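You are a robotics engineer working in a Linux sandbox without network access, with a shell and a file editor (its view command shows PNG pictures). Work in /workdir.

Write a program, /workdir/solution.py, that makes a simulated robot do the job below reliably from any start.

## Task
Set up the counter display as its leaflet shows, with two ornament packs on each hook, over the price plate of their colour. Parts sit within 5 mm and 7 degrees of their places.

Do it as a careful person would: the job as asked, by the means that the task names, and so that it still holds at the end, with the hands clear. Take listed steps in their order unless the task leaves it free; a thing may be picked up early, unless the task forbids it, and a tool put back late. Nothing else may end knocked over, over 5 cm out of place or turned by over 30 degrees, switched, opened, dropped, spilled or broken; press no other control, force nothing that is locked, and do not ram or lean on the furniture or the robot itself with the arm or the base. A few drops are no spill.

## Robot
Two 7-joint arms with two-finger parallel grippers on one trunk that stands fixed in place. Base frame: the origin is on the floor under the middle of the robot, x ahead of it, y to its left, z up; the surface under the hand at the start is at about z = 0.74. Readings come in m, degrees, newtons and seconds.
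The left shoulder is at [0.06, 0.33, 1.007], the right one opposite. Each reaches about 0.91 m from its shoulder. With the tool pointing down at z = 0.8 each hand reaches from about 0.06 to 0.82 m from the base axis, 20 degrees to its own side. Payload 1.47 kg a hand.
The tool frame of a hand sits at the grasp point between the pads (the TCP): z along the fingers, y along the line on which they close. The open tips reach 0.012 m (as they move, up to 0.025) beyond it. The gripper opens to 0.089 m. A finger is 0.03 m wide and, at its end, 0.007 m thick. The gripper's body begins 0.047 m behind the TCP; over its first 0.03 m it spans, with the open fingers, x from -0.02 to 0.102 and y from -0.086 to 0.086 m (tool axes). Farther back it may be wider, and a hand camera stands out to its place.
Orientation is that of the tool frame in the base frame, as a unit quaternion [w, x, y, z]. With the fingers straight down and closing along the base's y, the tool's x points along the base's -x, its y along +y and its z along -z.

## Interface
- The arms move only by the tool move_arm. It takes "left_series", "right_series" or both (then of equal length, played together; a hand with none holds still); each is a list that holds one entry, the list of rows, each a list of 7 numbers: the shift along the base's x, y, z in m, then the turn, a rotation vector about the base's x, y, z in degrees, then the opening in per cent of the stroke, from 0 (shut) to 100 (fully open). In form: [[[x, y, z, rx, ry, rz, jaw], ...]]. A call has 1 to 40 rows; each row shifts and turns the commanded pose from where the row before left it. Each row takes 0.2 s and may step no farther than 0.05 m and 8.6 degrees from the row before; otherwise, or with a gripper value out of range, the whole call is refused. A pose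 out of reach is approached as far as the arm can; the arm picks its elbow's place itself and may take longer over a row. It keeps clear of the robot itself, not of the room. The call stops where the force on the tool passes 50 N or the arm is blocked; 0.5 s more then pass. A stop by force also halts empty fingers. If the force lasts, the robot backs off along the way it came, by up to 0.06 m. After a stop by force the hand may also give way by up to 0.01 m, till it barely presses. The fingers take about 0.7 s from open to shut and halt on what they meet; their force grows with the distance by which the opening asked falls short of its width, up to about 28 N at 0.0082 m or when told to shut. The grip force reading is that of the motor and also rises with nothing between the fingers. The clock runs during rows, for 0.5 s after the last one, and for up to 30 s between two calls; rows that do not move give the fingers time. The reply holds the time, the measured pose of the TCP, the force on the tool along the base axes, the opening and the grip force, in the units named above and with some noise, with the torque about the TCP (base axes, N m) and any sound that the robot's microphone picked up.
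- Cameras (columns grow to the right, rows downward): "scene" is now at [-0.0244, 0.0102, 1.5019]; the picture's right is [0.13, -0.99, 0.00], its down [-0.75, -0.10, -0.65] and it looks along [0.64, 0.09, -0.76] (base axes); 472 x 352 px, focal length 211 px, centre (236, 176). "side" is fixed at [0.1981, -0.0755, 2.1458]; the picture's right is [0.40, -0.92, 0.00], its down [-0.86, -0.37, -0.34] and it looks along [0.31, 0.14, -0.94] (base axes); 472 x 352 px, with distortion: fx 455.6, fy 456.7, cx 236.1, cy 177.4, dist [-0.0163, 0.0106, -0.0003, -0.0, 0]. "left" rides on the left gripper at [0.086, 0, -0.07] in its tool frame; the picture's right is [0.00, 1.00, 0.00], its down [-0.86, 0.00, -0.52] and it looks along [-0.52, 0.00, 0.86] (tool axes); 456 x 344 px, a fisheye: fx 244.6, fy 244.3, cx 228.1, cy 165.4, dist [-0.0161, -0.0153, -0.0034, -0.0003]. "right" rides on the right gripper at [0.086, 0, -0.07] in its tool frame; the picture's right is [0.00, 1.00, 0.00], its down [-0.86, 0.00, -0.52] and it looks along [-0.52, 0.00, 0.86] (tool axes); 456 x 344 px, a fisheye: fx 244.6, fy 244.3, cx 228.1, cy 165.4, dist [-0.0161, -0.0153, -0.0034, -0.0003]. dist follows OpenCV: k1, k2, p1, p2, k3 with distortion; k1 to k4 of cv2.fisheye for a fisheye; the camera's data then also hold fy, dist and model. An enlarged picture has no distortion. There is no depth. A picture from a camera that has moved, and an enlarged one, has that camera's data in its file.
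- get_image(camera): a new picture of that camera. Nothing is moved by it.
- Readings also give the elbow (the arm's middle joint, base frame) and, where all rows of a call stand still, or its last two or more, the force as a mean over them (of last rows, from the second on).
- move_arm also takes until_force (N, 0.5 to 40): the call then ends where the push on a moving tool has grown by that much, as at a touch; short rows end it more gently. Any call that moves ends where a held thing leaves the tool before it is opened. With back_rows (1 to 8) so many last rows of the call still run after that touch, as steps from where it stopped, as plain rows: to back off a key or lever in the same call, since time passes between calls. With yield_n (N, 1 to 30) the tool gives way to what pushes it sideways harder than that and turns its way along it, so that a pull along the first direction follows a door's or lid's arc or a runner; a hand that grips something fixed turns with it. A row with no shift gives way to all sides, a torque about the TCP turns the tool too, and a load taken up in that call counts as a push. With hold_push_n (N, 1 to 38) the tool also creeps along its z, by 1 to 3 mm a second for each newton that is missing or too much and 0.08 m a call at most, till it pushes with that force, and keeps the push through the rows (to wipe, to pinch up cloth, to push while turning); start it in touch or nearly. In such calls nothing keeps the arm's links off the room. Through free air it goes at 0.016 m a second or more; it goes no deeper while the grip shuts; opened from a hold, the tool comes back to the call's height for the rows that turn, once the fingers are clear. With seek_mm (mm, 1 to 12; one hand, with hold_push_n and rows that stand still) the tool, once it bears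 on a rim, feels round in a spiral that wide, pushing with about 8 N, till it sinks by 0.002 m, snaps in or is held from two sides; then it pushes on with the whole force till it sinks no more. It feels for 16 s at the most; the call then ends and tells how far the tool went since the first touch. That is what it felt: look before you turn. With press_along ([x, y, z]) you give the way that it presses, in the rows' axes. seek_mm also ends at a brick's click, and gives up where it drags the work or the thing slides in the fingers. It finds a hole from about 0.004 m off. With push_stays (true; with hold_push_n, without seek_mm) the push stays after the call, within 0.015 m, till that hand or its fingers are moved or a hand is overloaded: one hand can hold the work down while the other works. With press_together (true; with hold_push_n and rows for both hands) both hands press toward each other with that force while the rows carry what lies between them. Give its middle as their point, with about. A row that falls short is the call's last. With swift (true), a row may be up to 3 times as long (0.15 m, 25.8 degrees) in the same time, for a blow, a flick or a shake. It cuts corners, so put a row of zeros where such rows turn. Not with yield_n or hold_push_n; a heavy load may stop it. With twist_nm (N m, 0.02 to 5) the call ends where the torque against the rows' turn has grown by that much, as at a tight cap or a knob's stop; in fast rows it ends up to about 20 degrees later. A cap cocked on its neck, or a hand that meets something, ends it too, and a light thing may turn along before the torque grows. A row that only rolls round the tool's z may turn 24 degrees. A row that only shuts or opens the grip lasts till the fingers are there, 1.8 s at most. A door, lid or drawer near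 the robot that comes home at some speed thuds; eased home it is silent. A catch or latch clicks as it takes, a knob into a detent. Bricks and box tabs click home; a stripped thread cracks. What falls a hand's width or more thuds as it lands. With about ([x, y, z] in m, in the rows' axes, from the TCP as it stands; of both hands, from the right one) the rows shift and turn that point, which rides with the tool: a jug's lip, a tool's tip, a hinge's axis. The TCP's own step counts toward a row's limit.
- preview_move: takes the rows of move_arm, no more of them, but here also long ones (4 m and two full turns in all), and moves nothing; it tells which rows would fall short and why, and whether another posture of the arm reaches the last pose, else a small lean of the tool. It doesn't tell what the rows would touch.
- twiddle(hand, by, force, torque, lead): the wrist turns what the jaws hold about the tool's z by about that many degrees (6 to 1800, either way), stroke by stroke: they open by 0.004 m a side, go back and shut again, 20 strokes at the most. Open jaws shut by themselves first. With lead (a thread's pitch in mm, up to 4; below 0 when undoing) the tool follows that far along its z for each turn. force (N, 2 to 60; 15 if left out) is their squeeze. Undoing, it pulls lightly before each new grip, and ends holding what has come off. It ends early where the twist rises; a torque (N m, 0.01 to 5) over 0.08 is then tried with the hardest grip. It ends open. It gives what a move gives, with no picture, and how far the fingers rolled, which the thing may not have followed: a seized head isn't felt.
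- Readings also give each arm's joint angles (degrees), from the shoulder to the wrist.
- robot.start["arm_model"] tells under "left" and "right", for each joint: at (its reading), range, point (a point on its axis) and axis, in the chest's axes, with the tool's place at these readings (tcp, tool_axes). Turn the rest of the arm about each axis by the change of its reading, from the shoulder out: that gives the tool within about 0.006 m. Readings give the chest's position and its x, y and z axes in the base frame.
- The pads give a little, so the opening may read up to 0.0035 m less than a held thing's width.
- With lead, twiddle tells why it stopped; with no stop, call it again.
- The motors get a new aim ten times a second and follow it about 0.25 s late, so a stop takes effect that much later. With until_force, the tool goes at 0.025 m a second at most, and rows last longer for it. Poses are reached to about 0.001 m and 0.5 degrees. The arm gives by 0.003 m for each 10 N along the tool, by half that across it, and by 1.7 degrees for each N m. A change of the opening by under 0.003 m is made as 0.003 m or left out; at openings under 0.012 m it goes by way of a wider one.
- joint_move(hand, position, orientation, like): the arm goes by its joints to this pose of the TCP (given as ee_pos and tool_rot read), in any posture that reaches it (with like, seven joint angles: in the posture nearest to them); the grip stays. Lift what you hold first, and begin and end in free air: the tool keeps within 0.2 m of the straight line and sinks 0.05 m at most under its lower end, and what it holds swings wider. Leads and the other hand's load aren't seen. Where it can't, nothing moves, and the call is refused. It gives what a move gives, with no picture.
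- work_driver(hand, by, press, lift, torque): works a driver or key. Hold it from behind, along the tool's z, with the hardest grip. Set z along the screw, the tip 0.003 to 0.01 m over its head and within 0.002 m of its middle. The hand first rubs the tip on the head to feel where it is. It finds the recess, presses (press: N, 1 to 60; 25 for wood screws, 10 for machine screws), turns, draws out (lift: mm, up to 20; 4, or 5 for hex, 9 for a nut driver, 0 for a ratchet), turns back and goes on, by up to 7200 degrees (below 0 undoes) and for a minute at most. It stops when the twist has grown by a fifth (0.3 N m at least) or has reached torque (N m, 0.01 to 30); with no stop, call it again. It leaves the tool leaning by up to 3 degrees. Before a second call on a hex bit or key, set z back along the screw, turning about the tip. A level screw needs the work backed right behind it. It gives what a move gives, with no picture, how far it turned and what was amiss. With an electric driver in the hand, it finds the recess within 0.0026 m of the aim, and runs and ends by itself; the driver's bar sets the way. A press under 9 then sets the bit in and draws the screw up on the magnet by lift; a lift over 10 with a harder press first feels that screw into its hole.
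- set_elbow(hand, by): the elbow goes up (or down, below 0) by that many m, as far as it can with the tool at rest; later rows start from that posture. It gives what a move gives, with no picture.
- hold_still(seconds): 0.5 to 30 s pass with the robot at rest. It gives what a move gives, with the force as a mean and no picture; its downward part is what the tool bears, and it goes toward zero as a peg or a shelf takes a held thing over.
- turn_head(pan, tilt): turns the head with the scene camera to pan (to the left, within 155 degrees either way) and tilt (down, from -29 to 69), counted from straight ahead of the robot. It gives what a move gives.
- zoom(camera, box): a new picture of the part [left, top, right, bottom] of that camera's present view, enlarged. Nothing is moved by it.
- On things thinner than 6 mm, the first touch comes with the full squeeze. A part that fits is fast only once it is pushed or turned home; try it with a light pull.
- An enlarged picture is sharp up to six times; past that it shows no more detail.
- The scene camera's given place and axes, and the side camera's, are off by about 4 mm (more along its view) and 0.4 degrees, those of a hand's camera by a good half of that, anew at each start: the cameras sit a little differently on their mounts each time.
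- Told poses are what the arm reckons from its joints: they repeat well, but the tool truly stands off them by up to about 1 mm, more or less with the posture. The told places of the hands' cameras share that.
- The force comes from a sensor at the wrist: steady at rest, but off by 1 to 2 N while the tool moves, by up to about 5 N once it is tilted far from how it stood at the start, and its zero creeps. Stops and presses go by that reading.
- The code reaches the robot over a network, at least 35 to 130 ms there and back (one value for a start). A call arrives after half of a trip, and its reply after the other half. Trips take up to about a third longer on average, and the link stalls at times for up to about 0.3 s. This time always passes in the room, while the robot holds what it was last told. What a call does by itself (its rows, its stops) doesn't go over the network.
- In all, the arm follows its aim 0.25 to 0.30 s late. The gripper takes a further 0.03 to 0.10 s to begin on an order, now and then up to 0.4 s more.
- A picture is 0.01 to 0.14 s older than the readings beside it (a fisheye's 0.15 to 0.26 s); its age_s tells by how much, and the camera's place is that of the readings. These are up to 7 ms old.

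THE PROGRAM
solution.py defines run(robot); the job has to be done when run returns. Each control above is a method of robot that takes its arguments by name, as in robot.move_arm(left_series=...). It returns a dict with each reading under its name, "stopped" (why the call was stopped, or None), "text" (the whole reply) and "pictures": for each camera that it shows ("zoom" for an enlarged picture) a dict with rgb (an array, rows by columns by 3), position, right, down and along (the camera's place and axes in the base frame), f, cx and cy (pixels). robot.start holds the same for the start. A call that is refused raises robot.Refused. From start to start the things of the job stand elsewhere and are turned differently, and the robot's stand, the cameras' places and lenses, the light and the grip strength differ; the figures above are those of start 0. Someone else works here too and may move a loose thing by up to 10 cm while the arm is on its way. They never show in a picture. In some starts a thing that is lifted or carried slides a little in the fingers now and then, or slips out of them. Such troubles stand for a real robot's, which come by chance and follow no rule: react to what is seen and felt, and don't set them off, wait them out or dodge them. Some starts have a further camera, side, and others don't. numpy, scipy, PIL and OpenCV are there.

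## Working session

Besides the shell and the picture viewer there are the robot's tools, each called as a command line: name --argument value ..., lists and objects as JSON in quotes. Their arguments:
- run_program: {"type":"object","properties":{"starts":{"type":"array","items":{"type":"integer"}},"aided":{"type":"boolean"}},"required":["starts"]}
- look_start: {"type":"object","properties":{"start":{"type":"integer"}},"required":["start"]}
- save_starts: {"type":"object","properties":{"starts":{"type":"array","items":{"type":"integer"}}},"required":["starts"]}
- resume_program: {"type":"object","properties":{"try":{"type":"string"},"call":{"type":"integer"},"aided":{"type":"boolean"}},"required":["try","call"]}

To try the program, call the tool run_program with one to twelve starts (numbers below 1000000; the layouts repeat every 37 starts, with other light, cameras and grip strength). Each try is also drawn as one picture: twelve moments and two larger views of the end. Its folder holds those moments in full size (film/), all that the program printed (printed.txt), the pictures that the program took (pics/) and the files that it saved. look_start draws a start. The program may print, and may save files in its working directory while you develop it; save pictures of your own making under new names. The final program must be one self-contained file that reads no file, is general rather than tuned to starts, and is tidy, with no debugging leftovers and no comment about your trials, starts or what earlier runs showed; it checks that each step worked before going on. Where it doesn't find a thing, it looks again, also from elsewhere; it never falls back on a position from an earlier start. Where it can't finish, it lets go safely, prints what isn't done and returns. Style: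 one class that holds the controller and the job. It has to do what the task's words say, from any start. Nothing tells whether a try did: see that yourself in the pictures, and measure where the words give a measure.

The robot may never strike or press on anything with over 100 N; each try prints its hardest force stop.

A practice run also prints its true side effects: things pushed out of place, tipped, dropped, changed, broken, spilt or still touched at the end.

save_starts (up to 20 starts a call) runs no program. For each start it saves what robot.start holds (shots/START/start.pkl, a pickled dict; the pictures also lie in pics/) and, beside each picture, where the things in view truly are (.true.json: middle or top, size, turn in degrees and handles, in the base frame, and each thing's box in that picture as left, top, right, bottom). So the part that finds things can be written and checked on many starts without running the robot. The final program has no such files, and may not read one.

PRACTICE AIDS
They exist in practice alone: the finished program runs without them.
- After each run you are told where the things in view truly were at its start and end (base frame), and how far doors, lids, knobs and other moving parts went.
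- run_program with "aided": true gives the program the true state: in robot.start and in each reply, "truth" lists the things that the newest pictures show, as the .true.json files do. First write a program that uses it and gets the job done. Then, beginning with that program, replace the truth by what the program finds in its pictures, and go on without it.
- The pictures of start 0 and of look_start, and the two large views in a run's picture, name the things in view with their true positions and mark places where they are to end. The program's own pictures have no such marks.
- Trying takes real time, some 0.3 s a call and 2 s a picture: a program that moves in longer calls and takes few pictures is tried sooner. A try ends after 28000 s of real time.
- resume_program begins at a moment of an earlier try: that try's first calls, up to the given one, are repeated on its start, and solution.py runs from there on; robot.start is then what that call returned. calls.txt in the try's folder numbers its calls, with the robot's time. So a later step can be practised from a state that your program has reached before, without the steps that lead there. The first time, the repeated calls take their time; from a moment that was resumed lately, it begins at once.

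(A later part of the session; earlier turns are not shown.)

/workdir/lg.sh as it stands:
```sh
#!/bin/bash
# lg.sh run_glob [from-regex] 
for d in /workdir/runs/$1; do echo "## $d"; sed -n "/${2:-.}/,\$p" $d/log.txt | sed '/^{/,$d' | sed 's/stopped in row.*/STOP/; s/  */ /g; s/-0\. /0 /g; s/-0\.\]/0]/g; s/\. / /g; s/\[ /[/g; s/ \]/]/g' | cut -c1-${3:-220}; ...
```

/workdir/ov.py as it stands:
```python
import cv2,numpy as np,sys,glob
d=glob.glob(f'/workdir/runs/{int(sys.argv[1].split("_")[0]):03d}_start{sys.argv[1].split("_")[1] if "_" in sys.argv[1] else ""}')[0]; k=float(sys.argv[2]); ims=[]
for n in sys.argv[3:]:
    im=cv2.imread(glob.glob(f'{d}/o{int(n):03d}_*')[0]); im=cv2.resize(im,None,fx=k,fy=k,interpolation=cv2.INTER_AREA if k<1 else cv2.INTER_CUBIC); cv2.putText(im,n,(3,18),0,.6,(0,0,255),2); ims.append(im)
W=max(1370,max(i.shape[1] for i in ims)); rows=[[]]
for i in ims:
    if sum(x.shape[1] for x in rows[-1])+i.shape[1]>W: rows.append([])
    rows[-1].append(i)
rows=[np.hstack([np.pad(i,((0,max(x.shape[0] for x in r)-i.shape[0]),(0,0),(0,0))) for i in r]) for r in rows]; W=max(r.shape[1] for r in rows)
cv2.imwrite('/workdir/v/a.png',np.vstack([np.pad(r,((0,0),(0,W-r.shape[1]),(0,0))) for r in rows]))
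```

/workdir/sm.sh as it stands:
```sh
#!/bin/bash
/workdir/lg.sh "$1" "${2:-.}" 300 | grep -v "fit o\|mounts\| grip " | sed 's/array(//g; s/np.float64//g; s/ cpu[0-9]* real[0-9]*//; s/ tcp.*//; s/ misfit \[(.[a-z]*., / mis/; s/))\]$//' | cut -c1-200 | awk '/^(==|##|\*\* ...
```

run_program --starts '[7,21,3,9,13,19,1,4]'

```text
start 7: the program ran to its end; ended at 1189 s after 589 calls; force stops 0; side effects: stand ticket red is still touched; picture: runs/026_start7/film.png
truly, at the start (base frame, m): display base middle [0.511, -0.086, 0.763], turned -89.0 degrees; slotted upright middle [0.589, 0.216, 0.82], turned -84.0 degrees; slotted upright middle [0.596, 0.147, 0.82], turned 96.0 degrees; notched crossbar middle [0.383, -0.094, 0.755], turned -85.0 degrees; bar hook middle [0.409, 0.183, 0.755], turned 161.0 degrees; snowflake ornament pack middle [0.448, -0.365, 0.778], turned -41.0 degrees; snowflake ornament pack middle [0.655, -0.155, 0.778], turned -114.0 degrees; price plate middle [0.508, 0.173, 0.76], turned -84.0 degrees; bar hook middle [0.37, 0.276, 0.755], turned 104.0 degrees; penguin ornament pack middle [0.357, -0.278, 0.778], turned 152.0 degrees; penguin ornament pack middle [0.517, -0.329, 0.778], turned -93.0 degrees; price plate middle [0.547, 0.177, 0.76], turned -84.0 degrees; bar hook middle [0.686, 0.235, 0.755], turned 13.0 degrees; star ornament pack middle [0.606, -0.267, 0.778], turned -3.0 degrees; star ornament pack middle [0.369, -0.367, 0.778], turned 51.0 degrees; price plate middle [0.468, 0.169, 0.76], turned -84.0 degrees
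truly, at the end (base frame, m): display base middle [0.511, -0.086, 0.763], turned -89.0 degrees; slotted upright middle [0.553, -0.213, 0.827], turned 91.0 degrees; slotted upright middle [0.549, 0.043, 0.827], turned -89.0 degrees; notched crossbar middle [0.551, -0.085, 0.893], turned 91.0 degrees; bar hook middle [0.517, -0.086, 0.897], turned -89.0 degrees; snowflake ornament pack middle [0.448, -0.365, 0.778], turned -41.0 degrees; snowflake ornament pack middle [0.655, -0.155, 0.778], turned -114.0 degrees; price plate middle [0.455, -0.012, 0.767], turned 92.0 degrees; bar hook middle [0.518, -0.16, 0.897], turned -89.0 degrees; penguin ornament pack middle [0.357, -0.278, 0.778], turned 152.0 degrees; penguin ornament pack middle [0.517, -0.329, 0.778], turned -93.0 degrees; price plate middle [0.451, -0.092, 0.938], turned 91.0 degrees; bar hook middle [0.516, -0.011, 0.897], turned -89.0 degrees; star ornament pack middle [0.606, -0.267, 0.778], turned -3.0 degrees; star ornament pack middle [0.369, -0.367, 0.778], turned 51.0 degrees; price plate middle [0.468, 0.168, 0.76], turned -84.0 degrees
Setback: something near the upright has moved.
Setback: the upright slipped out of the left hand.
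Setback: the hook slipped out of the left hand.
Setback: the plate could not be brought to its place from where it was.
Setback: the plate could not be brought to its place from where it was.
Setback: the plate could not be brought to its place from where it was.
Setback: the plate could not be brought to its place from where it was.
Setback: the plate could not be brought to its place from where it was.
Setback: the plate could not be brought to its place from where it was.
Setback: the plate could not be brought to its place from where it was.
Setback: the plate could not be brought to its place from where it was.
END #589 pics 246 t1188 cpu795 real2703

start 21: the program ran to its end; ended at 1804 s after 1077 calls; force stops 0; side effects: stand ticket blue on the floor; picture: runs/026_start21/film.png
truly, at the start (base frame, m): display base middle [0.635, 0.026, 0.763], turned 93.0 degrees; slotted upright middle [0.731, 0.29, 0.82], turned -90.0 degrees; slotted upright middle [0.732, 0.22, 0.82], turned 90.0 degrees; notched crossbar middle [0.666, -0.206, 0.751], turned -179.0 degrees; bar hook middle [0.623, 0.391, 0.755], turned -165.0 degrees; snowflake ornament pack middle [0.444, -0.163, 0.778], turned 0.0 degrees; snowflake ornament pack middle [0.809, -0.269, 0.778], turned 4.0 degrees; price plate middle [0.647, 0.255, 0.76], turned -90.0 degrees; bar hook middle [0.524, 0.297, 0.755], turned 131.0 degrees; penguin ornament pack middle [0.434, -0.293, 0.778], turned 42.0 degrees; penguin ornament pack middle [0.522, -0.248, 0.778], turned 162.0 degrees; price plate middle [0.687, 0.255, 0.76], turned -90.0 degrees; bar hook middle [0.675, 0.376, 0.755], turned -178.0 degrees; star ornament pack middle [0.654, -0.268, 0.778], turned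 100.0 degrees; star ornament pack middle [0.7, -0.161, 0.778], turned 174.0 degrees; price plate middle [0.607, 0.255, 0.76], turned -90.0 degrees
truly, at the end (base frame, m): display base middle [0.635, 0.026, 0.763], turned 93.0 degrees; slotted upright middle [0.588, 0.151, 0.827], turned -87.0 degrees; slotted upright middle [0.602, -0.104, 0.827], turned 93.0 degrees; notched crossbar middle [0.596, 0.023, 0.893], turned 93.0 degrees; bar hook middle [0.634, -0.049, 0.898], turned 93.0 degrees; snowflake ornament pack middle [0.444, -0.163, 0.778], turned 0.0 degrees; snowflake ornament pack middle [0.809, -0.269, 0.778], turned 4.0 degrees; price plate middle [0.26, 0.063, 0.002], turned -28.0 degrees; bar hook middle [0.63, 0.025, 0.898], turned 93.0 degrees; penguin ornament pack middle [0.434, -0.293, 0.778], turned 42.0 degrees; penguin ornament pack middle [0.522, -0.248, 0.778], turned 162.0 degrees; price plate middle [0.686, 0.255, 0.76], turned -90.0 degrees; bar hook middle [0.626, 0.099, 0.898], turned 93.0 degrees; star ornament pack middle [0.654, -0.268, 0.778], turned 100.0 degrees; star ornament pack middle [0.7, -0.161, 0.778], turned 174.0 degrees; price plate middle [0.606, 0.255, 0.76], turned -90.0 degrees
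Setback: the bar slipped out of the right hand.
Setback: the bar and its place do not show as they should.
Setback: the plate slipped out of the right hand.
Setback: no plate is found.
Setback: there is no free way for the left arm.
Setback: no plate is found.
Setback: no plate is found.
Setback: no plate is found.
Setback: no plate is found.
Setback: no plate is found.
Setback: no plate is found.
END #1077 pics 515 t1804 cpu763 real2951

start 3: the program ran to its end; ended at 1744 s after 1025 calls; force stops 0; side effects: none; picture: runs/026_start3/film.png
truly, at the start (base frame, m): display base middle [0.676, 0.023, 0.763], turned -88.0 degrees; slotted upright middle [0.724, 0.307, 0.82], turned -80.0 degrees; slotted upright middle [0.736, 0.238, 0.82], turned 100.0 degrees; notched crossbar middle [0.528, 0.038, 0.755], turned -80.0 degrees; bar hook middle [0.796, -0.014, 0.755], turned 29.0 degrees; snowflake ornament pack middle [0.663, -0.231, 0.778], turned 96.0 degrees; snowflake ornament pack middle [0.587, -0.202, 0.778], turned -40.0 degrees; price plate middle [0.646, 0.258, 0.76], turned -80.0 degrees; bar hook middle [0.88, 0.358, 0.755], turned -180.0 degrees; penguin ornament pack middle [0.682, -0.305, 0.778], turned 4.0 degrees; penguin ornament pack middle [0.815, -0.344, 0.778], turned -27.0 degrees; price plate middle [0.686, 0.265, 0.76], turned -80.0 degrees; bar hook middle [0.619, 0.408, 0.755], turned -170.0 degrees; star ornament pack middle [0.77, -0.267, 0.778], turned -9.0 degrees; star ornament pack middle [0.53, -0.155, 0.778], turned 112.0 degrees; price plate middle [0.607, 0.251, 0.76], turned -80.0 degrees
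truly, at the end (base frame, m): display base middle [0.676, 0.023, 0.763], turned -88.0 degrees; slotted upright middle [0.71, 0.152, 0.827], turned -88.0 degrees; slotted upright middle [0.72, -0.103, 0.827], turned 92.0 degrees; notched crossbar middle [0.714, 0.025, 0.893], turned -88.0 degrees; bar hook middle [0.676, 0.099, 0.896], turned -88.0 degrees; snowflake ornament pack middle [0.662, 0.098, 0.851], turned 92.0 degrees; snowflake ornament pack middle [0.681, 0.099, 0.853], turned -88.0 degrees; price plate middle [0.618, 0.095, 0.767], turned 92.0 degrees; bar hook middle [0.682, -0.052, 0.896], turned -88.0 degrees; penguin ornament pack middle [0.684, 0.023, 0.853], turned -89.0 degrees; penguin ornament pack middle [0.664, 0.022, 0.851], turned -87.0 degrees; price plate middle [0.621, 0.021, 0.767], turned -88.0 degrees; bar hook middle [0.679, 0.023, 0.896], turned -88.0 degrees; star ornament pack middle [0.667, -0.053, 0.851], turned -87.0 degrees; star ornament pack middle [0.688, -0.052, 0.853], turned -88.0 degrees; price plate middle [0.624, -0.055, 0.767], turned -87.0 degrees
Setback: the upright slipped out of the left hand.
Setback: the bar slipped out of the left hand.
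Setback: the pack slipped out of the right hand.
The display is set up.
END #1025 pics 300 t1744 cpu450 real2657

start 9: the program ran to its end; ended at 2564 s after 1002 calls; force stops 0; side effects: none; picture: runs/026_start9/film.png
truly, at the start (base frame, m): display base middle [0.626, 0.126, 0.763], turned -93.0 degrees; slotted upright middle [0.73, 0.393, 0.82], turned -94.0 degrees; slotted upright middle [0.726, 0.323, 0.82], turned 86.0 degrees; notched crossbar middle [0.484, 0.096, 0.755], turned -102.0 degrees; bar hook middle [0.822, 0.422, 0.755], turned 53.0 degrees; snowflake ornament pack middle [0.576, -0.161, 0.778], turned 66.0 degrees; snowflake ornament pack middle [0.458, -0.155, 0.778], turned -115.0 degrees; price plate middle [0.643, 0.364, 0.76], turned -94.0 degrees; bar hook middle [0.629, 0.513, 0.755], turned -38.0 degrees; penguin ornament pack middle [0.757, 0.177, 0.778], turned 35.0 degrees; penguin ornament pack middle [0.518, -0.162, 0.778], turned -104.0 degrees; price plate middle [0.683, 0.361, 0.76], turned -94.0 degrees; bar hook middle [0.549, 0.451, 0.755], turned 10.0 degrees; star ornament pack middle [0.644, -0.186, 0.778], turned -110.0 degrees; star ornament pack middle [0.703, -0.092, 0.778], turned -39.0 degrees; price plate middle [0.603, 0.366, 0.76], turned -94.0 degrees
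truly, at the end (base frame, m): display base middle [0.626, 0.126, 0.763], turned -93.0 degrees; slotted upright middle [0.476, 0.325, 0.815], turned 0.0 degrees; slotted upright middle [0.738, 0.245, 0.777], turned -91.0 degrees; notched crossbar middle [0.484, 0.096, 0.755], turned -102.0 degrees; bar hook middle [0.822, 0.422, 0.755], turned 53.0 degrees; snowflake ornament pack middle [0.576, -0.161, 0.778], turned 66.0 degrees; snowflake ornament pack middle [0.458, -0.155, 0.778], turned -115.0 degrees; price plate middle [0.643, 0.364, 0.76], turned -94.0 degrees; bar hook middle [0.629, 0.513, 0.755], turned -38.0 degrees; penguin ornament pack middle [0.757, 0.177, 0.778], turned 35.0 degrees; penguin ornament pack middle [0.518, -0.162, 0.778], turned -104.0 degrees; price plate middle [0.683, 0.361, 0.76], turned -94.0 degrees; bar hook middle [0.549, 0.451, 0.755], turned 10.0 degrees; star ornament pack middle [0.644, -0.186, 0.778], turned -110.0 degrees; star ornament pack middle [0.703, -0.092, 0.778], turned -39.0 degrees; price plate middle [0.603, 0.366, 0.76], turned -94.0 degrees
Setback: the upright slipped out of the left hand.
Setback: the upright could not be brought to its place from where it was.
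Setback: something is in the way of the upright.
Setback: the upright could not be brought to its place from where it was.
Setback: the upright could not be brought to its place from where it was.
Setback: the upright could not be brought to its place from where it was.
Setback: the upright could not be brought to its place from where it was.
Setback: the upright could not be brought to its place from where it was.
Setback: the upright could not be brought to its place from where it was.
Setback: the upright could not be brought to its place from where it was.
Setback: the upright could not be brought to its place from where it was.
END #1002 pics 403 t2564 cpu1519 real3953

start 13: the program ran to its end; ended at 1564 s after 629 calls; force stops 0; side effects: none; picture: runs/026_start13/film.png
truly, at the start (base frame, m): display base middle [0.535, -0.09, 0.763], turned -90.0 degrees; slotted upright middle [0.663, 0.245, 0.82], turned -85.0 degrees; slotted upright middle [0.67, 0.176, 0.82], turned 95.0 degrees; notched crossbar middle [0.374, -0.131, 0.755], turned -87.0 degrees; bar hook middle [0.402, 0.084, 0.755], turned 98.0 degrees; snowflake ornament pack middle [0.483, -0.401, 0.778], turned 55.0 degrees; snowflake ornament pack middle [0.604, -0.314, 0.778], turned -20.0 degrees; price plate middle [0.582, 0.203, 0.76], turned -85.0 degrees; bar hook middle [0.424, 0.002, 0.755], turned 178.0 degrees; penguin ornament pack middle [0.442, -0.303, 0.778], turned -153.0 degrees; penguin ornament pack middle [0.535, -0.326, 0.778], turned 143.0 degrees; price plate middle [0.622, 0.206, 0.76], turned -85.0 degrees; bar hook middle [0.651, -0.059, 0.755], turned -177.0 degrees; star ornament pack middle [0.692, -0.367, 0.778], turned 136.0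 degrees; star ornament pack middle [0.321, -0.208, 0.778], turned 101.0 degrees; price plate middle [0.542, 0.199, 0.76], turned -85.0 degrees
truly, at the end (base frame, m): display base middle [0.535, -0.09, 0.763], turned -90.0 degrees; slotted upright middle [0.575, -0.218, 0.827], turned 90.0 degrees; slotted upright middle [0.575, 0.038, 0.827], turned -90.0 degrees; notched crossbar middle [0.575, -0.089, 0.893], turned 90.0 degrees; bar hook middle [0.541, -0.089, 0.897], turned -90.0 degrees; snowflake ornament pack middle [0.483, -0.401, 0.778], turned 55.0 degrees; snowflake ornament pack middle [0.604, -0.314, 0.778], turned -20.0 degrees; price plate middle [0.439, 0.122, 0.755], turned 3.0 degrees; bar hook middle [0.54, -0.015, 0.897], turned -90.0 degrees; penguin ornament pack middle [0.442, -0.303, 0.778], turned -153.0 degrees; penguin ornament pack middle [0.535, -0.326, 0.778], turned 143.0 degrees; price plate middle [0.622, 0.206, 0.76], turned -85.0 degrees; bar hook middle [0.541, -0.164, 0.897], turned -90.0 degrees; star ornament pack middle [0.692, -0.367, 0.778], turned 136.0 degrees; star ornament pack middle [0.321, -0.208, 0.778], turned 101.0 degrees; price plate middle [0.542, 0.199, 0.76], turned -85.0 degrees
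Setback: the upright slipped out of the left hand.
Setback: the plate slipped out of the right hand.
Setback: there is no free way for the right arm.
Setback: there is no free way for the right arm.
Setback: there is no free way for the right arm.
Setback: there is no free way for the right arm.
Setback: there is no free way for the right arm.
Setback: there is no free way for the right arm.
Setback: there is no free way for the right arm.
Setback: there is no free way for the right arm.
Setback: there is no free way for the right arm.
END #629 pics 268 t1564 cpu955 real2937

start 19: the program ran to its end; ended at 2966 s after 1337 calls; force stops 0; side effects: none; picture: runs/026_start19/film.png
truly, at the start (base frame, m): display base middle [0.651, -0.012, 0.763], turned 87.0 degrees; slotted upright middle [0.718, 0.265, 0.82], turned -110.0 degrees; slotted upright middle [0.694, 0.199, 0.82], turned 70.0 degrees; notched crossbar middle [0.528, -0.057, 0.755], turned -87.0 degrees; bar hook middle [0.749, 0.407, 0.755], turned 94.0 degrees; snowflake ornament pack middle [0.447, -0.127, 0.778], turned -10.0 degrees; snowflake ornament pack middle [0.574, -0.296, 0.778], turned 14.0 degrees; price plate middle [0.626, 0.261, 0.76], turned -110.0 degrees; bar hook middle [0.487, 0.374, 0.755], turned 91.0 degrees; penguin ornament pack middle [0.741, -0.218, 0.778], turned 69.0 degrees; penguin ornament pack middle [0.583, -0.22, 0.778], turned -127.0 degrees; price plate middle [0.663, 0.247, 0.76], turned -110.0 degrees; bar hook middle [0.432, 0.027, 0.755], turned -173.0 degrees; star ornament pack middle [0.688, -0.253, 0.778], turned -80.0 degrees; star ornament pack middle [0.824, -0.338, 0.778], turned -95.0 degrees; price plate middle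 [0.588, 0.274, 0.76], turned -110.0 degrees
truly, at the end (base frame, m): display base middle [0.651, -0.012, 0.763], turned 87.0 degrees; slotted upright middle [0.618, 0.118, 0.827], turned -93.0 degrees; slotted upright middle [0.603, -0.137, 0.827], turned 87.0 degrees; notched crossbar middle [0.611, -0.01, 0.893], turned 87.0 degrees; bar hook middle [0.645, -0.011, 0.898], turned 87.0 degrees; snowflake ornament pack middle [0.447, -0.127, 0.778], turned -10.0 degrees; snowflake ornament pack middle [0.574, -0.296, 0.778], turned 14.0 degrees; price plate middle [0.626, 0.261, 0.76], turned -110.0 degrees; bar hook middle [0.64, -0.086, 0.898], turned 87.0 degrees; penguin ornament pack middle [0.741, -0.218, 0.778], turned 69.0 degrees; penguin ornament pack middle [0.583, -0.22, 0.778], turned -127.0 degrees; price plate middle [0.663, 0.247, 0.76], turned -110.0 degrees; bar hook middle [0.174, -0.049, 0.051], turned 79.0 degrees; star ornament pack middle [0.688, -0.253, 0.778], turned -80.0 degrees; star ornament pack middle [0.824, -0.338, 0.778], turned -95.0 degrees; price plate middle [0.588, 0.274, 0.76], turned -110.0 degrees
Setback: the hook slipped out of the right hand.
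Setback: the left hand missed the hook.
Setback: no hook is found.
Setback: there is no free way for the left arm.
Setback: there is no free way for the left arm.
Setback: no hook is found.
Setback: there is no free way for the left arm.
Setback: there is no free way for the left arm.
Setback: there is no free way for the left arm.
Setback: no hook is found.
Setback: no hook is found.
END #1337 pics 554 t2966 cpu1951 real5130

start 1: the program ran to its end; ended at 25 s after 17 calls; force stops 0; side effects: none; picture: runs/026_start1/film.png
truly, at the start (base frame, m): display base middle [0.704, 0.069, 0.763], turned -93.0 degrees; slotted upright middle [0.78, 0.365, 0.82], turned -107.0 degrees; slotted upright middle [0.76, 0.298, 0.82], turned 73.0 degrees; notched crossbar middle [0.535, 0.115, 0.755], turned -91.0 degrees; bar hook middle [0.528, 0.356, 0.755], turned 93.0 degrees; snowflake ornament pack middle [0.598, 0.07, 0.778], turned -75.0 degrees; snowflake ornament pack middle [0.581, -0.23, 0.778], turned -167.0 degrees; price plate middle [0.689, 0.357, 0.76], turned -107.0 degrees; bar hook middle [0.648, 0.53, 0.755], turned 93.0 degrees; penguin ornament pack middle [0.715, -0.204, 0.778], turned -16.0 degrees; penguin ornament pack middle [0.81, -0.046, 0.778], turned 77.0 degrees; price plate middle [0.727, 0.345, 0.76], turned -107.0 degrees; bar hook middle [0.542, 0.497, 0.755], turned 70.0 degrees; star ornament pack middle [0.482, 0.092, 0.778], turned 73.0 degrees; star ornament pack middle [0.804, -0.119, 0.778], turned 88.0 degrees; price plate middle [0.65, 0.368, 0.76], turned -107.0 degrees
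truly, at the end (base frame, m): display base middle [0.704, 0.069, 0.763], turned -93.0 degrees; slotted upright middle [0.78, 0.365, 0.82], turned -107.0 degrees; slotted upright middle [0.76, 0.298, 0.82], turned 73.0 degrees; notched crossbar middle [0.535, 0.115, 0.755], turned -91.0 degrees; bar hook middle [0.528, 0.356, 0.755], turned 93.0 degrees; snowflake ornament pack middle [0.598, 0.07, 0.778], turned -75.0 degrees; snowflake ornament pack middle [0.581, -0.23, 0.778], turned -167.0 degrees; price plate middle [0.689, 0.357, 0.76], turned -107.0 degrees; bar hook middle [0.648, 0.53, 0.755], turned 93.0 degrees; penguin ornament pack middle [0.715, -0.204, 0.778], turned -16.0 degrees; penguin ornament pack middle [0.81, -0.046, 0.778], turned 77.0 degrees; price plate middle [0.727, 0.345, 0.76], turned -107.0 degrees; bar hook middle [0.542, 0.497, 0.755], turned 70.0 degrees; star ornament pack middle [0.482, 0.092, 0.778], turned 73.0 degrees; star ornament pack middle [0.804, -0.119, 0.778], turned 88.0 degrees; price plate middle [0.65, 0.368, 0.76], turned -107.0 degrees
Refused: 100.11261261261262 is not a number from 0 to 100
END #17 pics 11 t25 cpu14 real49

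start 4: the program ran to its end; ended at 1483 s after 797 calls; force stops 0; side effects: none; picture: runs/026_start4/film.png
truly, at the start (base frame, m): display base middle [0.59, -0.073, 0.763], turned -90.0 degrees; slotted upright middle [0.689, 0.195, 0.82], turned -89.0 degrees; slotted upright middle [0.691, 0.125, 0.82], turned 91.0 degrees; notched crossbar middle [0.414, -0.042, 0.755], turned -84.0 degrees; bar hook middle [0.69, 0.026, 0.755], turned 172.0 degrees; snowflake ornament pack middle [0.567, -0.289, 0.778], turned 158.0 degrees; snowflake ornament pack middle [0.528, -0.461, 0.778], turned -103.0 degrees; price plate middle [0.605, 0.158, 0.76], turned -89.0 degrees; bar hook middle [0.425, 0.202, 0.755], turned 151.0 degrees; penguin ornament pack middle [0.67, -0.451, 0.778], turned -72.0 degrees; penguin ornament pack middle [0.513, -0.397, 0.778], turned 106.0 degrees; price plate middle [0.645, 0.159, 0.76], turned -89.0 degrees; bar hook middle [0.527, 0.262, 0.755], turned 88.0 degrees; star ornament pack middle [0.725, -0.361, 0.778], turned 153.0 degrees; star ornament pack middle [0.476, -0.242, 0.778], turned -22.0 degrees; price plate middle [0.565, 0.158, 0.76], turned -89.0 degrees
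truly, at the end (base frame, m): display base middle [0.59, -0.073, 0.763], turned -90.0 degrees; slotted upright middle [0.628, 0.055, 0.827], turned -90.0 degrees; slotted upright middle [0.63, -0.201, 0.827], turned 90.0 degrees; notched crossbar middle [0.628, -0.072, 0.893], turned 90.0 degrees; bar hook middle [0.594, -0.073, 0.896], turned -90.0 degrees; snowflake ornament pack middle [0.599, 0.003, 0.853], turned -89.0 degrees; snowflake ornament pack middle [0.578, 0.003, 0.851], turned 91.0 degrees; price plate middle [0.535, 0.002, 0.767], turned -90.0 degrees; bar hook middle [0.593, 0.003, 0.896], turned -90.0 degrees; penguin ornament pack middle [0.6, -0.073, 0.853], turned -89.0 degrees; penguin ornament pack middle [0.579, -0.073, 0.852], turned 90.0 degrees; price plate middle [0.535, -0.074, 0.767], turned -90.0 degrees; bar hook middle [0.594, -0.147, 0.896], turned -90.0 degrees; star ornament pack middle [0.6, -0.147, 0.853], turned 91.0 degrees; star ornament pack middle [0.577, -0.147, 0.851], turned -90.0 degrees; price plate middle [0.535, -0.148, 0.767], turned -90.0 degrees
Setback: the upright slipped out of the left hand.
Setback: the plate slipped out of the right hand.
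The display is set up.
END #797 pics 257 t1483 cpu399 real2268
```

```bash
cd /workdir; ./sm.sh "026_start7" | cut -c1-420 | head -24
```

```text
## /workdir/runs/026_start7 |search o1 missing [('pack', 'blue'), ('pack', 'red'), ('pack', 'green'), ('upright', 'pale'), ('plate', 'blue'), ('plate', 'red'), ('plate', 'green'), ('hook', 'dark'), ('bar', None)] weak [] |search o5 missing [] weak [('hook', [542., 63., 740.]), 0.6, 0.69, 0.91)]
== #77 t83 upright -1 | pick left upright [595 147 745.] w 20 tilt 0 cost 1.7 | gone o8 [('hook', (0.65
** #84 SETBACK Setback: something near the upright has moved [[595.0, 147.0, 953.0], [299.0, -619.0, 1082.0]] | misfit [] True |search o10 missing [('hook', 'dark')] weak [] | PIN o11 hook [684 271 748.] -> [678 269 754.] up [-0.01 -0.01 1] merit 0.73 cpu 17
== #114 t177 upright -1 | pick left upright [597 147 745.] w 20 tilt 0 cost 1.7 | trust 30>20
== #120 t214 upright -1 | pick left upright [597 147 745.] w 20 tilt 0 cost 1.7
== #126 t234 upright -1 | pick left upright [595 147 745.] w 20 tilt 0 cost 1.7 | carry 1 top 898  | DROP [551 44 961.]
** #140 SETBACK Setback: the upright slipped out of the left hand [[551.0, 44.0, 961.0], [299.0, -619.0, 1082.0]] | misfit [] True |search o16 missing [('upright', 'pale')] weak [] | PIN o18 upright [570 127 763.] -> [557 126 780.] up [0.03 -0.97 -0.23] merit 0.89 cpu 27 | ORIENT upright [0 0 90.] trust 0>4 | ORIENT upright [0 0 90.] trust 4>4
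== #183 t361 upright -1 | aside upright [650 -50.] up [0 0 1.] | pick left upright [550 53 797.] w 20 tilt 13 cost 9.9 | trust 4>4 | carry 2 top 892  | #203 stop2.5 5.1  | trust 4>4
== #208 t417 upright -1 | pick right upright [651 -50 740.] w 20 tilt 0 cost 1.7 | carry 1 top 898  | #237 stop1.5 2.3  | mis0.8, 0.2)] True
== #242 t487 upright 1 | pick left upright [589 217 745.] w 20 tilt 30 cost 2.0 | carry 2 top 906  | REFUSED joint_move it found no way there; nothing moved | from l [33 24 -10 85 -6 77 -10.] to [48 38 -10 73 36 53 115.] [555 -200 959.] | #274 stop1.5 36.5  | #277 stop1.5 2.2  | mis0.5, 0.4)] True
== #282 t562 bar 0 | pick left bar [384 -93 744.] w 6 tilt 0 cost 2.2 | carry 2 top 950  | mis0.5, 1.6)] True
== #316 t625 hook blue | pick left hook [678 269 740.] w 12.5 tilt 0 cost 3.6 | carry 2 top 967  | DROP [550 -11 974.]
** #332 SETBACK Setback: the hook slipped out of the left hand [[550.0, -11.0, 974.0], [300.0, -618.0, 1082.0]] | shares ba 0.92/0.70 up 0.92/0.53 up 0.84/0.51 ba 0.87/0.63 | mis0.6, 0.6), ('up', 0.5, 0.3), ('ba', 0.4, 2.5)] True |search o36 missing [('hook', 'dark')] weak []
== #347 t668 hook red | pick right hook [399 151 740.] w 12.5 tilt 0 cost 3.1 | carry 2 top 985  | #376 stop1.5 3.3  | mis1.4, 0.9)] True
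== #382 t736 hook green | pick right hook [337 268 740.] w 12.5 tilt 15 cost 3.8 | carry 2 top 1018 edge | #414 stop1.5 2.5  | mis1.0, 2.1)] True
== #419 t801 plate blue | pick right plate [507 173 745.] w 4 tilt 15 cost 3.5 | carry 1 top 942  | #448 stop1.5 8.3  | #451 stop1.5 8.9  | #454 stop1.5 8.5  | #457 stop1.5 9.1  | #460 stop1.5 7.1  | #463 stop1.5 9.2  | #466 stop1.5 9.0  | #469 stop1.5 1.3  | mis0.9, 0.9)] True
== #474 t894 plate red | pick left plate [544 176 745.] w 46 tilt 30 cost 5.4 | carry 3 top 915 edge | SLIDE 43.6
== #496 t945 plate red
** #496 SETBACK Setback: the plate could not be brought to its place from where it was [[455.0, -87.0, 815.0], [602.0, -171.0, 1000.0]] | shares ba 0.81/0.13 up 0.00/0.00 up 0.00/0.00 ba 0.00/0.00 ho 0.00/0.00 ho 0.00/0.00 ho 0.00/0.00 pl 0.00/0.03 | mis0.4, 0.0), ('up', 0.4, 0.0), ('ba', 0.0, 0.0), ('ho', 0.0, 0.0), ('ho', 0.0, 0.0), ('ho', 0.0, 0.0), ('pl', 1.0, 0.1)] True |search o53 missing [] weak []
== #511 t982 plate red
** #511 SETBACK Setback: the plate could not be brought to its place from where it was [[454.0, -87.0, 837.0], [299.0, -618.0, 1083.0]] | shares ba 0.77/0.18 up 0.00/0.00 up 0.00/0.00 ba 0.00/0.00 ho 0.00/0.00 ho 0.00/0.00 ho 0.00/0.00 pl 0.73/0.20 | mis1.1, 0.2), ('up', 0.3, 0.2), ('ba', 0.0, 0.0), ('ho', 0.0, 0.0), ('ho', 0.0, 0.0), ('ho', 0.0, 0.0), ('pl', 1.6, 1.6)] True |search o55 missing [] weak []
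== #524 t1017 plate red
** #524 SETBACK Setback: the plate could not be brought to its place from where it was [[454.0, -87.0, 858.0], [299.0, -618.0, 1082.0]] | shares ba 0.85/0.28 up 0.00/0.00 up 0.00/0.00 ba 0.00/0.00 ho 0.00/0.00 ho 0.00/0.00 ho 0.00/0.00 pl 0.87/0.55 | mis0.4, 0.0), ('up', 0.4, 0.0), ('ba', 0.0, 0.0), ('ho', 0.0, 0.0), ('ho', 0.0, 0.0), ('ho', 0.0, 0.0), ('pl', 1.1, 1.0)] True |search o57 missing [] weak []
```

```bash
cd /workdir; ./sm.sh "026_start9" | cut -c1-600 | head -16
```

```text
## /workdir/runs/026_start9 |search o1 missing [('pack', 'blue'), ('pack', 'red'), ('pack', 'green'), ('upright', 'pale'), ('plate', 'blue'), ('plate', 'red'), ('plate', 'green'), ('hook', 'dark'), ('bar', None)] weak [] |search o5 missing [] weak []
== #79 t93 upright -1 | pick left upright [726 323 745.] w 20 tilt 0 cost 1.8 | trust 30>18
== #86 t130 upright -1 | pick left upright [728 322 745.] w 20 tilt 15 cost 1.8 | carry 1 top 898  | REFUSED joint_move it found no way there; nothing moved | DROP [674 257 961.] | from l [6 43 1 61 -16 77 -85.] to [-2 30 5 78 13 73 85.] [673 258 960.]
** #101 SETBACK Setback: the upright slipped out of the left hand [[674.0, 257.0, 961.0], [299.0, -619.0, 1083.0]] | misfit [] True |search o10 missing [('upright', 'pale')] weak [] | PIN o12 upright [733 252 750.] -> [735 247 777.] up [0.03 -0.93 0.37] merit 0.83 cpu 23 | ORIENT upright [0 180 0.] trust 0>8
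== #148 t280 upright -1
** #148 SETBACK Setback: the upright could not be brought to its place from where it was [[695.0, 139.0, 902.0], [299.0, -619.0, 1083.0]] | misfit [] True |search o14 missing [('upright', 'pale')] weak [] | PIN o16 upright [771 254 750.] -> [769 248 764.] up [-0.03 -0.93 -0.37] merit 0.65 cpu 21 | PIN o17 upright [862 158 815.] -> [885 148 793.] up [-0.95 -0.29 0.15] merit 0.60 cpu 18 | PIN o18 upright [852 80 815.] -> [872 62 793.] up [-0.73 -0.58 0.36] merit 0.61 cpu 17 | PIN o19 upright [572 197 762.] -> [578 198 746.] up [-0.21 0.98 0] merit 0.63 cpu 26 | PIN o20 upright [565 161 762.] -> 
== #318 t737 upright -1 | pick left upright [732 393 745.] w 20 tilt 15 cost 1.9 | carry 1 top 898  | #329 stop4 14.2 
** #336 SETBACK Setback: something is in the way of the upright [[672.0, 244.0, 960.0], [556.0, 156.0, 906.0]] | carry 1 top 904  | misfit [] True |search o28 missing [('upright', 'pale')] weak [] | #362 stop2.5 4.6  | PIN o32 upright [805 236 815.] -> [794 251 783.] up [-0.85 -0.38 -0.37] merit 0.49 cpu 21 | PIN o33 upright [666 12 827.] -> [663 -2 820.] up [-0.01 0.17 -0.98] merit 0.44 cpu 22 | PIN o34 upright [698 383 828.] -> [707 367 817.] up [0.24 -0.1 -0.97] merit 0.35 cpu 24 | PIN o35 upright [830 210 750.] -> [845 224 747.] up [-0.53 0.8 0.29] merit 0.42 cpu 16 | PIN o36 upright [866 
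== #516 t1236 upright -1 | DRAG left upright [738 245 777.] [21 21 0.] [0 0 -1.] | #521 stop 17.3 out of reach
** #522 SETBACK Setback: the upright could not be brought to its place from where it was [[750.0, 266.0, 892.0], [300.0, -619.0, 1082.0]] | misfit [] True |search o40 missing [('upright', 'pale')] weak [] | PIN o42 upright [743 225 750.] -> [738 245 777.] up [-0.93 -0.01 0.36] merit 0.85 cpu 22 | ORIENT upright [127 127 0.] trust 0>7 | trust 7>21
== #593 t1430 upright -1 | DRAG left upright [738 245 777.] [21 21 0.] [0 0 -1.] | #598 stop 17.2 out of reach
** #599 SETBACK Setback: the upright could not be brought to its place from where it was [[749.0, 266.0, 892.0], [300.0, -618.0, 1082.0]] | misfit [] True |search o44 missing [('upright', 'pale')] weak [] | PIN o46 upright [493 307 815.] -> [476 325 815.] up [0 0 1.] merit 0.90 cpu 22 | PIN o47 upright [636 370 828.] -> [665 382 798.] up [-0.78 -0.63 0.04] merit 0.43 cpu 25 | PIN o48 upright [583 292 750.] -> [598 309 744.] up [0.9 -0.26 -0.34] merit 0.23 cpu 23 | PIN o49 upright [629 263 762.] -> [644 260 736.] up [-0.03 1 -0.09] merit 0.45 cpu 23 | PIN o50 upright [737 240 750.] -> [738 245 
== #713 t1763 upright -1 | DRAG left upright [738 245 777.] [21 21 0.] [0 0 -1.] | #718 stop 18.7 out of reach
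** #719 SETBACK Setback: the upright could not be brought to its place from where it was [[749.0, 267.0, 890.0], [300.0, -618.0, 1083.0]] | misfit [] True |search o52 missing [('upright', 'pale')] weak [] | PIN o54 upright [735 251 750.] -> [738 245 777.] up [0.01 -0.93 0.36] merit 0.82 cpu 20 | ORIENT upright [0 180 0] trust 0>6
== #768 t1914 upright -1 | DRAG left upright [738 245 777.] [21 21 0.] [0 0 -1.] | #773 stop 18.7 out of reach
```

```bash
cd /workdir; ./sm.sh "026_start13" "plate blue" | cut -c1-500 | head -8; ./sm.sh "026_start19" "hook blue" | cut -c1-600 | head -9; ./sm.sh "026_start21" "bar 0" | cut -c1-500 | head -14
```

```text
## /workdir/runs/026_start13
== #477 t988 plate blue | pick right plate [583 201 745.] w 4 tilt 15 cost 3.8 | carry 1 top 942  | DROP [530 126 905.]
** #493 SETBACK Setback: the plate slipped out of the right hand [[299.0, 618.0, 1082.0], [530.0, 126.0, 905.0]] | shares ba 0.89/0.70 up 0.91/0.50 up 0.92/0.49 ba 0.86/0.52 ho 0.93/0.66 ho 0.80/0.66 ho 0.74/0.66 | mis0.5, 1.3), ('up', 0.3, 0.2), ('ba', 1.1, 4.1), ('ho', 1.3, 2.3), ('ho', 0.3, 1.0), ('ho', 0.6, 2.4)] True |search o47 missing [('plate', 'blue')] weak [] | PIN o49 plate [439 121 755.] -> [440 121 754.] up [0 0 1.] merit 0.96 cpu 16
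== #521 t1057 plate blue | aside plate [360 50.] up [-1 0 0.] | pick right plate [440 121 770.] w 4 tilt 60 cost 11.0
** #525 SETBACK Setback: there is no free way for the right arm [[299.0, 619.0, 1082.0], [299.0, -619.0, 1082.0]] | shares ba 0.90/0.70 up 0.90/0.50 up 0.93/0.48 ba 0.86/0.52 ho 0.94/0.66 ho 0.78/0.66 ho 0.76/0.66 | mis0.5, 1.3), ('up', 0.3, 0.1), ('ba', 1.1, 4.1), ('ho', 1.3, 2.3), ('ho', 0.4, 1.5), ('ho', 0.7, 2.5)] True |search o51 missing [] weak []
== #537 t1118 plate blue | aside plate [360 50.] up [-1 0 0.] | pick right plate [439 121 770.] w 4 tilt 60 cost 11.1
** #538 SETBACK Setback: there is no free way for the right arm [[300.0, 619.0, 1082.0], [299.0, -619.0, 1082.0]] | shares ba 0.89/0.70 up 0.92/0.50 up 0.91/0.49 ba 0.85/0.52 ho 0.92/0.66 ho 0.80/0.66 ho 0.75/0.66 | mis0.5, 1.2), ('up', 0.3, 0.1), ('ba', 1.1, 4.1), ('ho', 1.3, 2.2), ('ho', 0.3, 0.9), ('ho', 0.7, 2.5)] True |search o53 missing [] weak []

## /workdir/runs/026_start19
== #229 t350 hook blue | pick right hook [435 -9 740.] w 12.5 tilt 0 cost 3.2 | carry 2 top 965 edge | DROP [510 -23 983.]
** #244 SETBACK Setback: the hook slipped out of the right hand [[299.0, 619.0, 1082.0], [510.0, -22.0, 983.0]] | shares ba 0.90/0.59 up 0.93/0.51 up 0.82/0.48 ba 0.87/0.62 | mis0.5, 0.2), ('up', 0.4, 0.2), ('ba', 0.5, 2.8)] True |search o23 missing [('hook', 'dark')] weak [] | PIN o25 hook [454 361 757.] -> [451 374 754.] up [-0.01 0.01 1] merit 0.75 cpu 17 | PIN o26 hook [376 160 753.] -> [385 168 744.] up [-0.87 -0.09 0.48] merit 0.31 cpu 16 | PIN o27 hook [747 -190 755.] -> [747 -203 773.] up [0.03 0.08 1] merit 0.02 cpu 21 | PIN o28 hook [716 414 748.] -> [715 404 754.] up [-0.01 -0.02 1]
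== #421 t809 hook blue | pick left hook [452 374 740.] w 12.5 tilt 15 cost 3.6
** #433 SETBACK Setback: the left hand missed the hook [[451.0, 397.0, 844.0], [300.0, -619.0, 1083.0]] | shares ba 0.90/0.59 up 0.93/0.51 up 0.82/0.48 ba 0.87/0.62 | mis0.5, 0.2), ('up', 0.5, 0.2), ('ba', 0.5, 2.8)] True |search o34 missing [('hook', 'dark')] weak [] | PIN o36 hook [416 293 755.] -> [416 292 753.] up [0 0 1.] merit 0.76 cpu 20 | PIN o37 hook [381 386 748.] -> [348 377 778.] up [0.02 -0.14 -0.99] merit 0.35 cpu 17 | PIN o38 hook [400 234 755.] -> [387 217 744.] up [-0.97 -0.01 0.25] merit 0.08 cpu 23 | PIN o39 hook [378 203 753.] -> [398 184 757.] up [-0.09 0.08 0.99] merit 0.
== #565 t1164 hook blue | pick right hook [416 292 740.] w 12.5 tilt 15 cost 3.4 | carry 2 top 988 edge
== #589 t1226 hook blue | aside hook [475 125.] up [0 0 1.] | carry 2 top 957  | #603 stop2.5 4.3 
== #608 t1264 hook blue | pick right hook [475 122 740.] w 12.5 tilt 0 cost 3.0 | carry 2 top 1003  | #636 stop1.5 2.7  | mis0.9, 2.0)] True

## /workdir/runs/026_start21
== #147 t237 bar 0 | pick right bar [665 -206 740.] w 6 tilt 0 cost 3.0 | carry 2 top 966  | DROP [609 -123 989.]
** #165 SETBACK Setback: the bar slipped out of the right hand [[299.0, 619.0, 1082.0], [609.0, -123.0, 989.0]] | misfit [] True |search o18 missing [('bar', None)] weak [] | PIN o20 bar [648 -96 755.] -> [645 -95 756.] up [-0.08 1 0.06] merit 0.78 cpu 25
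== #194 t321 bar 0 | pick right bar [655 -99 755.] w 22 tilt 20 cost 8.0 | carry 2 top 1000 
** #221 SETBACK Setback: the bar and its place do not show as they should [[606.0, 97.0, 1036.0], [561.0, 114.0, 921.0]] | misfit [] True |search o25 missing [] weak []
== #237 t408 bar 0 | #252 stop1.5 1.9  | mis0.2, 0.1)] True
== #257 t435 hook blue | pick left hook [631 358 740.] w 12.5 tilt 0 cost 3.2 | carry 2 top 957  | #285 stop1.5 2.6  | mis0.9, 2.2)] True
== #290 t496 hook red | pick left hook [498 275 740.] w 12.5 tilt 0 cost 3.3 | carry 2 top 956  | #317 stop1.5 2.6  | mis1.4, 1.3)] True
== #323 t556 hook green | pick left hook [677 341 740.] w 12.5 tilt 0 cost 3.3 | carry 2 top 956  | #349 stop1.5 2.6  | mis0.7, 2.3)] True
== #355 t612 plate blue | aside plate [475 200.] up [0 0 1.] | pick left plate [647 255 745.] w 4 tilt 15 cost 5.4 | carry 2 top 855 edge | #378 stop2.5 4.7 
== #383 t666 plate blue | pick right plate [475 199 740.] w 4 tilt 30 cost 3.0 | carry 3 top 1011  | DROP [513 128 1038.]
** #399 SETBACK Setback: the plate slipped out of the right hand [[299.0, 620.0, 1083.0], [513.0, 128.0, 1039.0]] | shares ba 0.88/0.58 up 0.93/0.51 up 0.94/0.51 ba 0.87/0.54 ho 0.84/0.53 ho 0.93/0.53 ho 0.88/0.53 | mis0.6, 0.6), ('up', 0.7, 0.4), ('ba', 0.2, 2.1), ('ho', 1.2, 1.3), ('ho', 1.3, 0.6), ('ho', 1.5, 0.9)] True |search o46 missing [('plate', 'blue')] weak [] | PIN o48 plate [466 -201 755.] -> [458 -177 771.] up [0 0 1.] merit 0.32 cpu 21 | PIN o49 plate [858 657 742.] -> [870 677 763
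== #500 t880 plate blue
```

```bash
cd /workdir; grep -A6 "== #474" runs/026_start7/log.txt | cut -c1-200; python3 ov.py 26_7 0.75 49 50 51
```

```text
== #474 t894 cpu327 real1468 plate red
 pick left plate [544. 176. 745.] w 46 tilt 30 cost 5.4 tcp [-0. -1. 43.]
  fit o50 plate 0.93/0.45 [ 0.5  0.1 -0.  -0.   0.  -0.7] wob [0.5]
   #484 grip l 0 46.0 28.2
  carry 3 top 915 edge
  fit o51 plate 0.46/1.18 [ 0.   1.4 -0.8  0.6 -0.   0.4] wob [1.5 2. ]
  SLIDE 43.6
```

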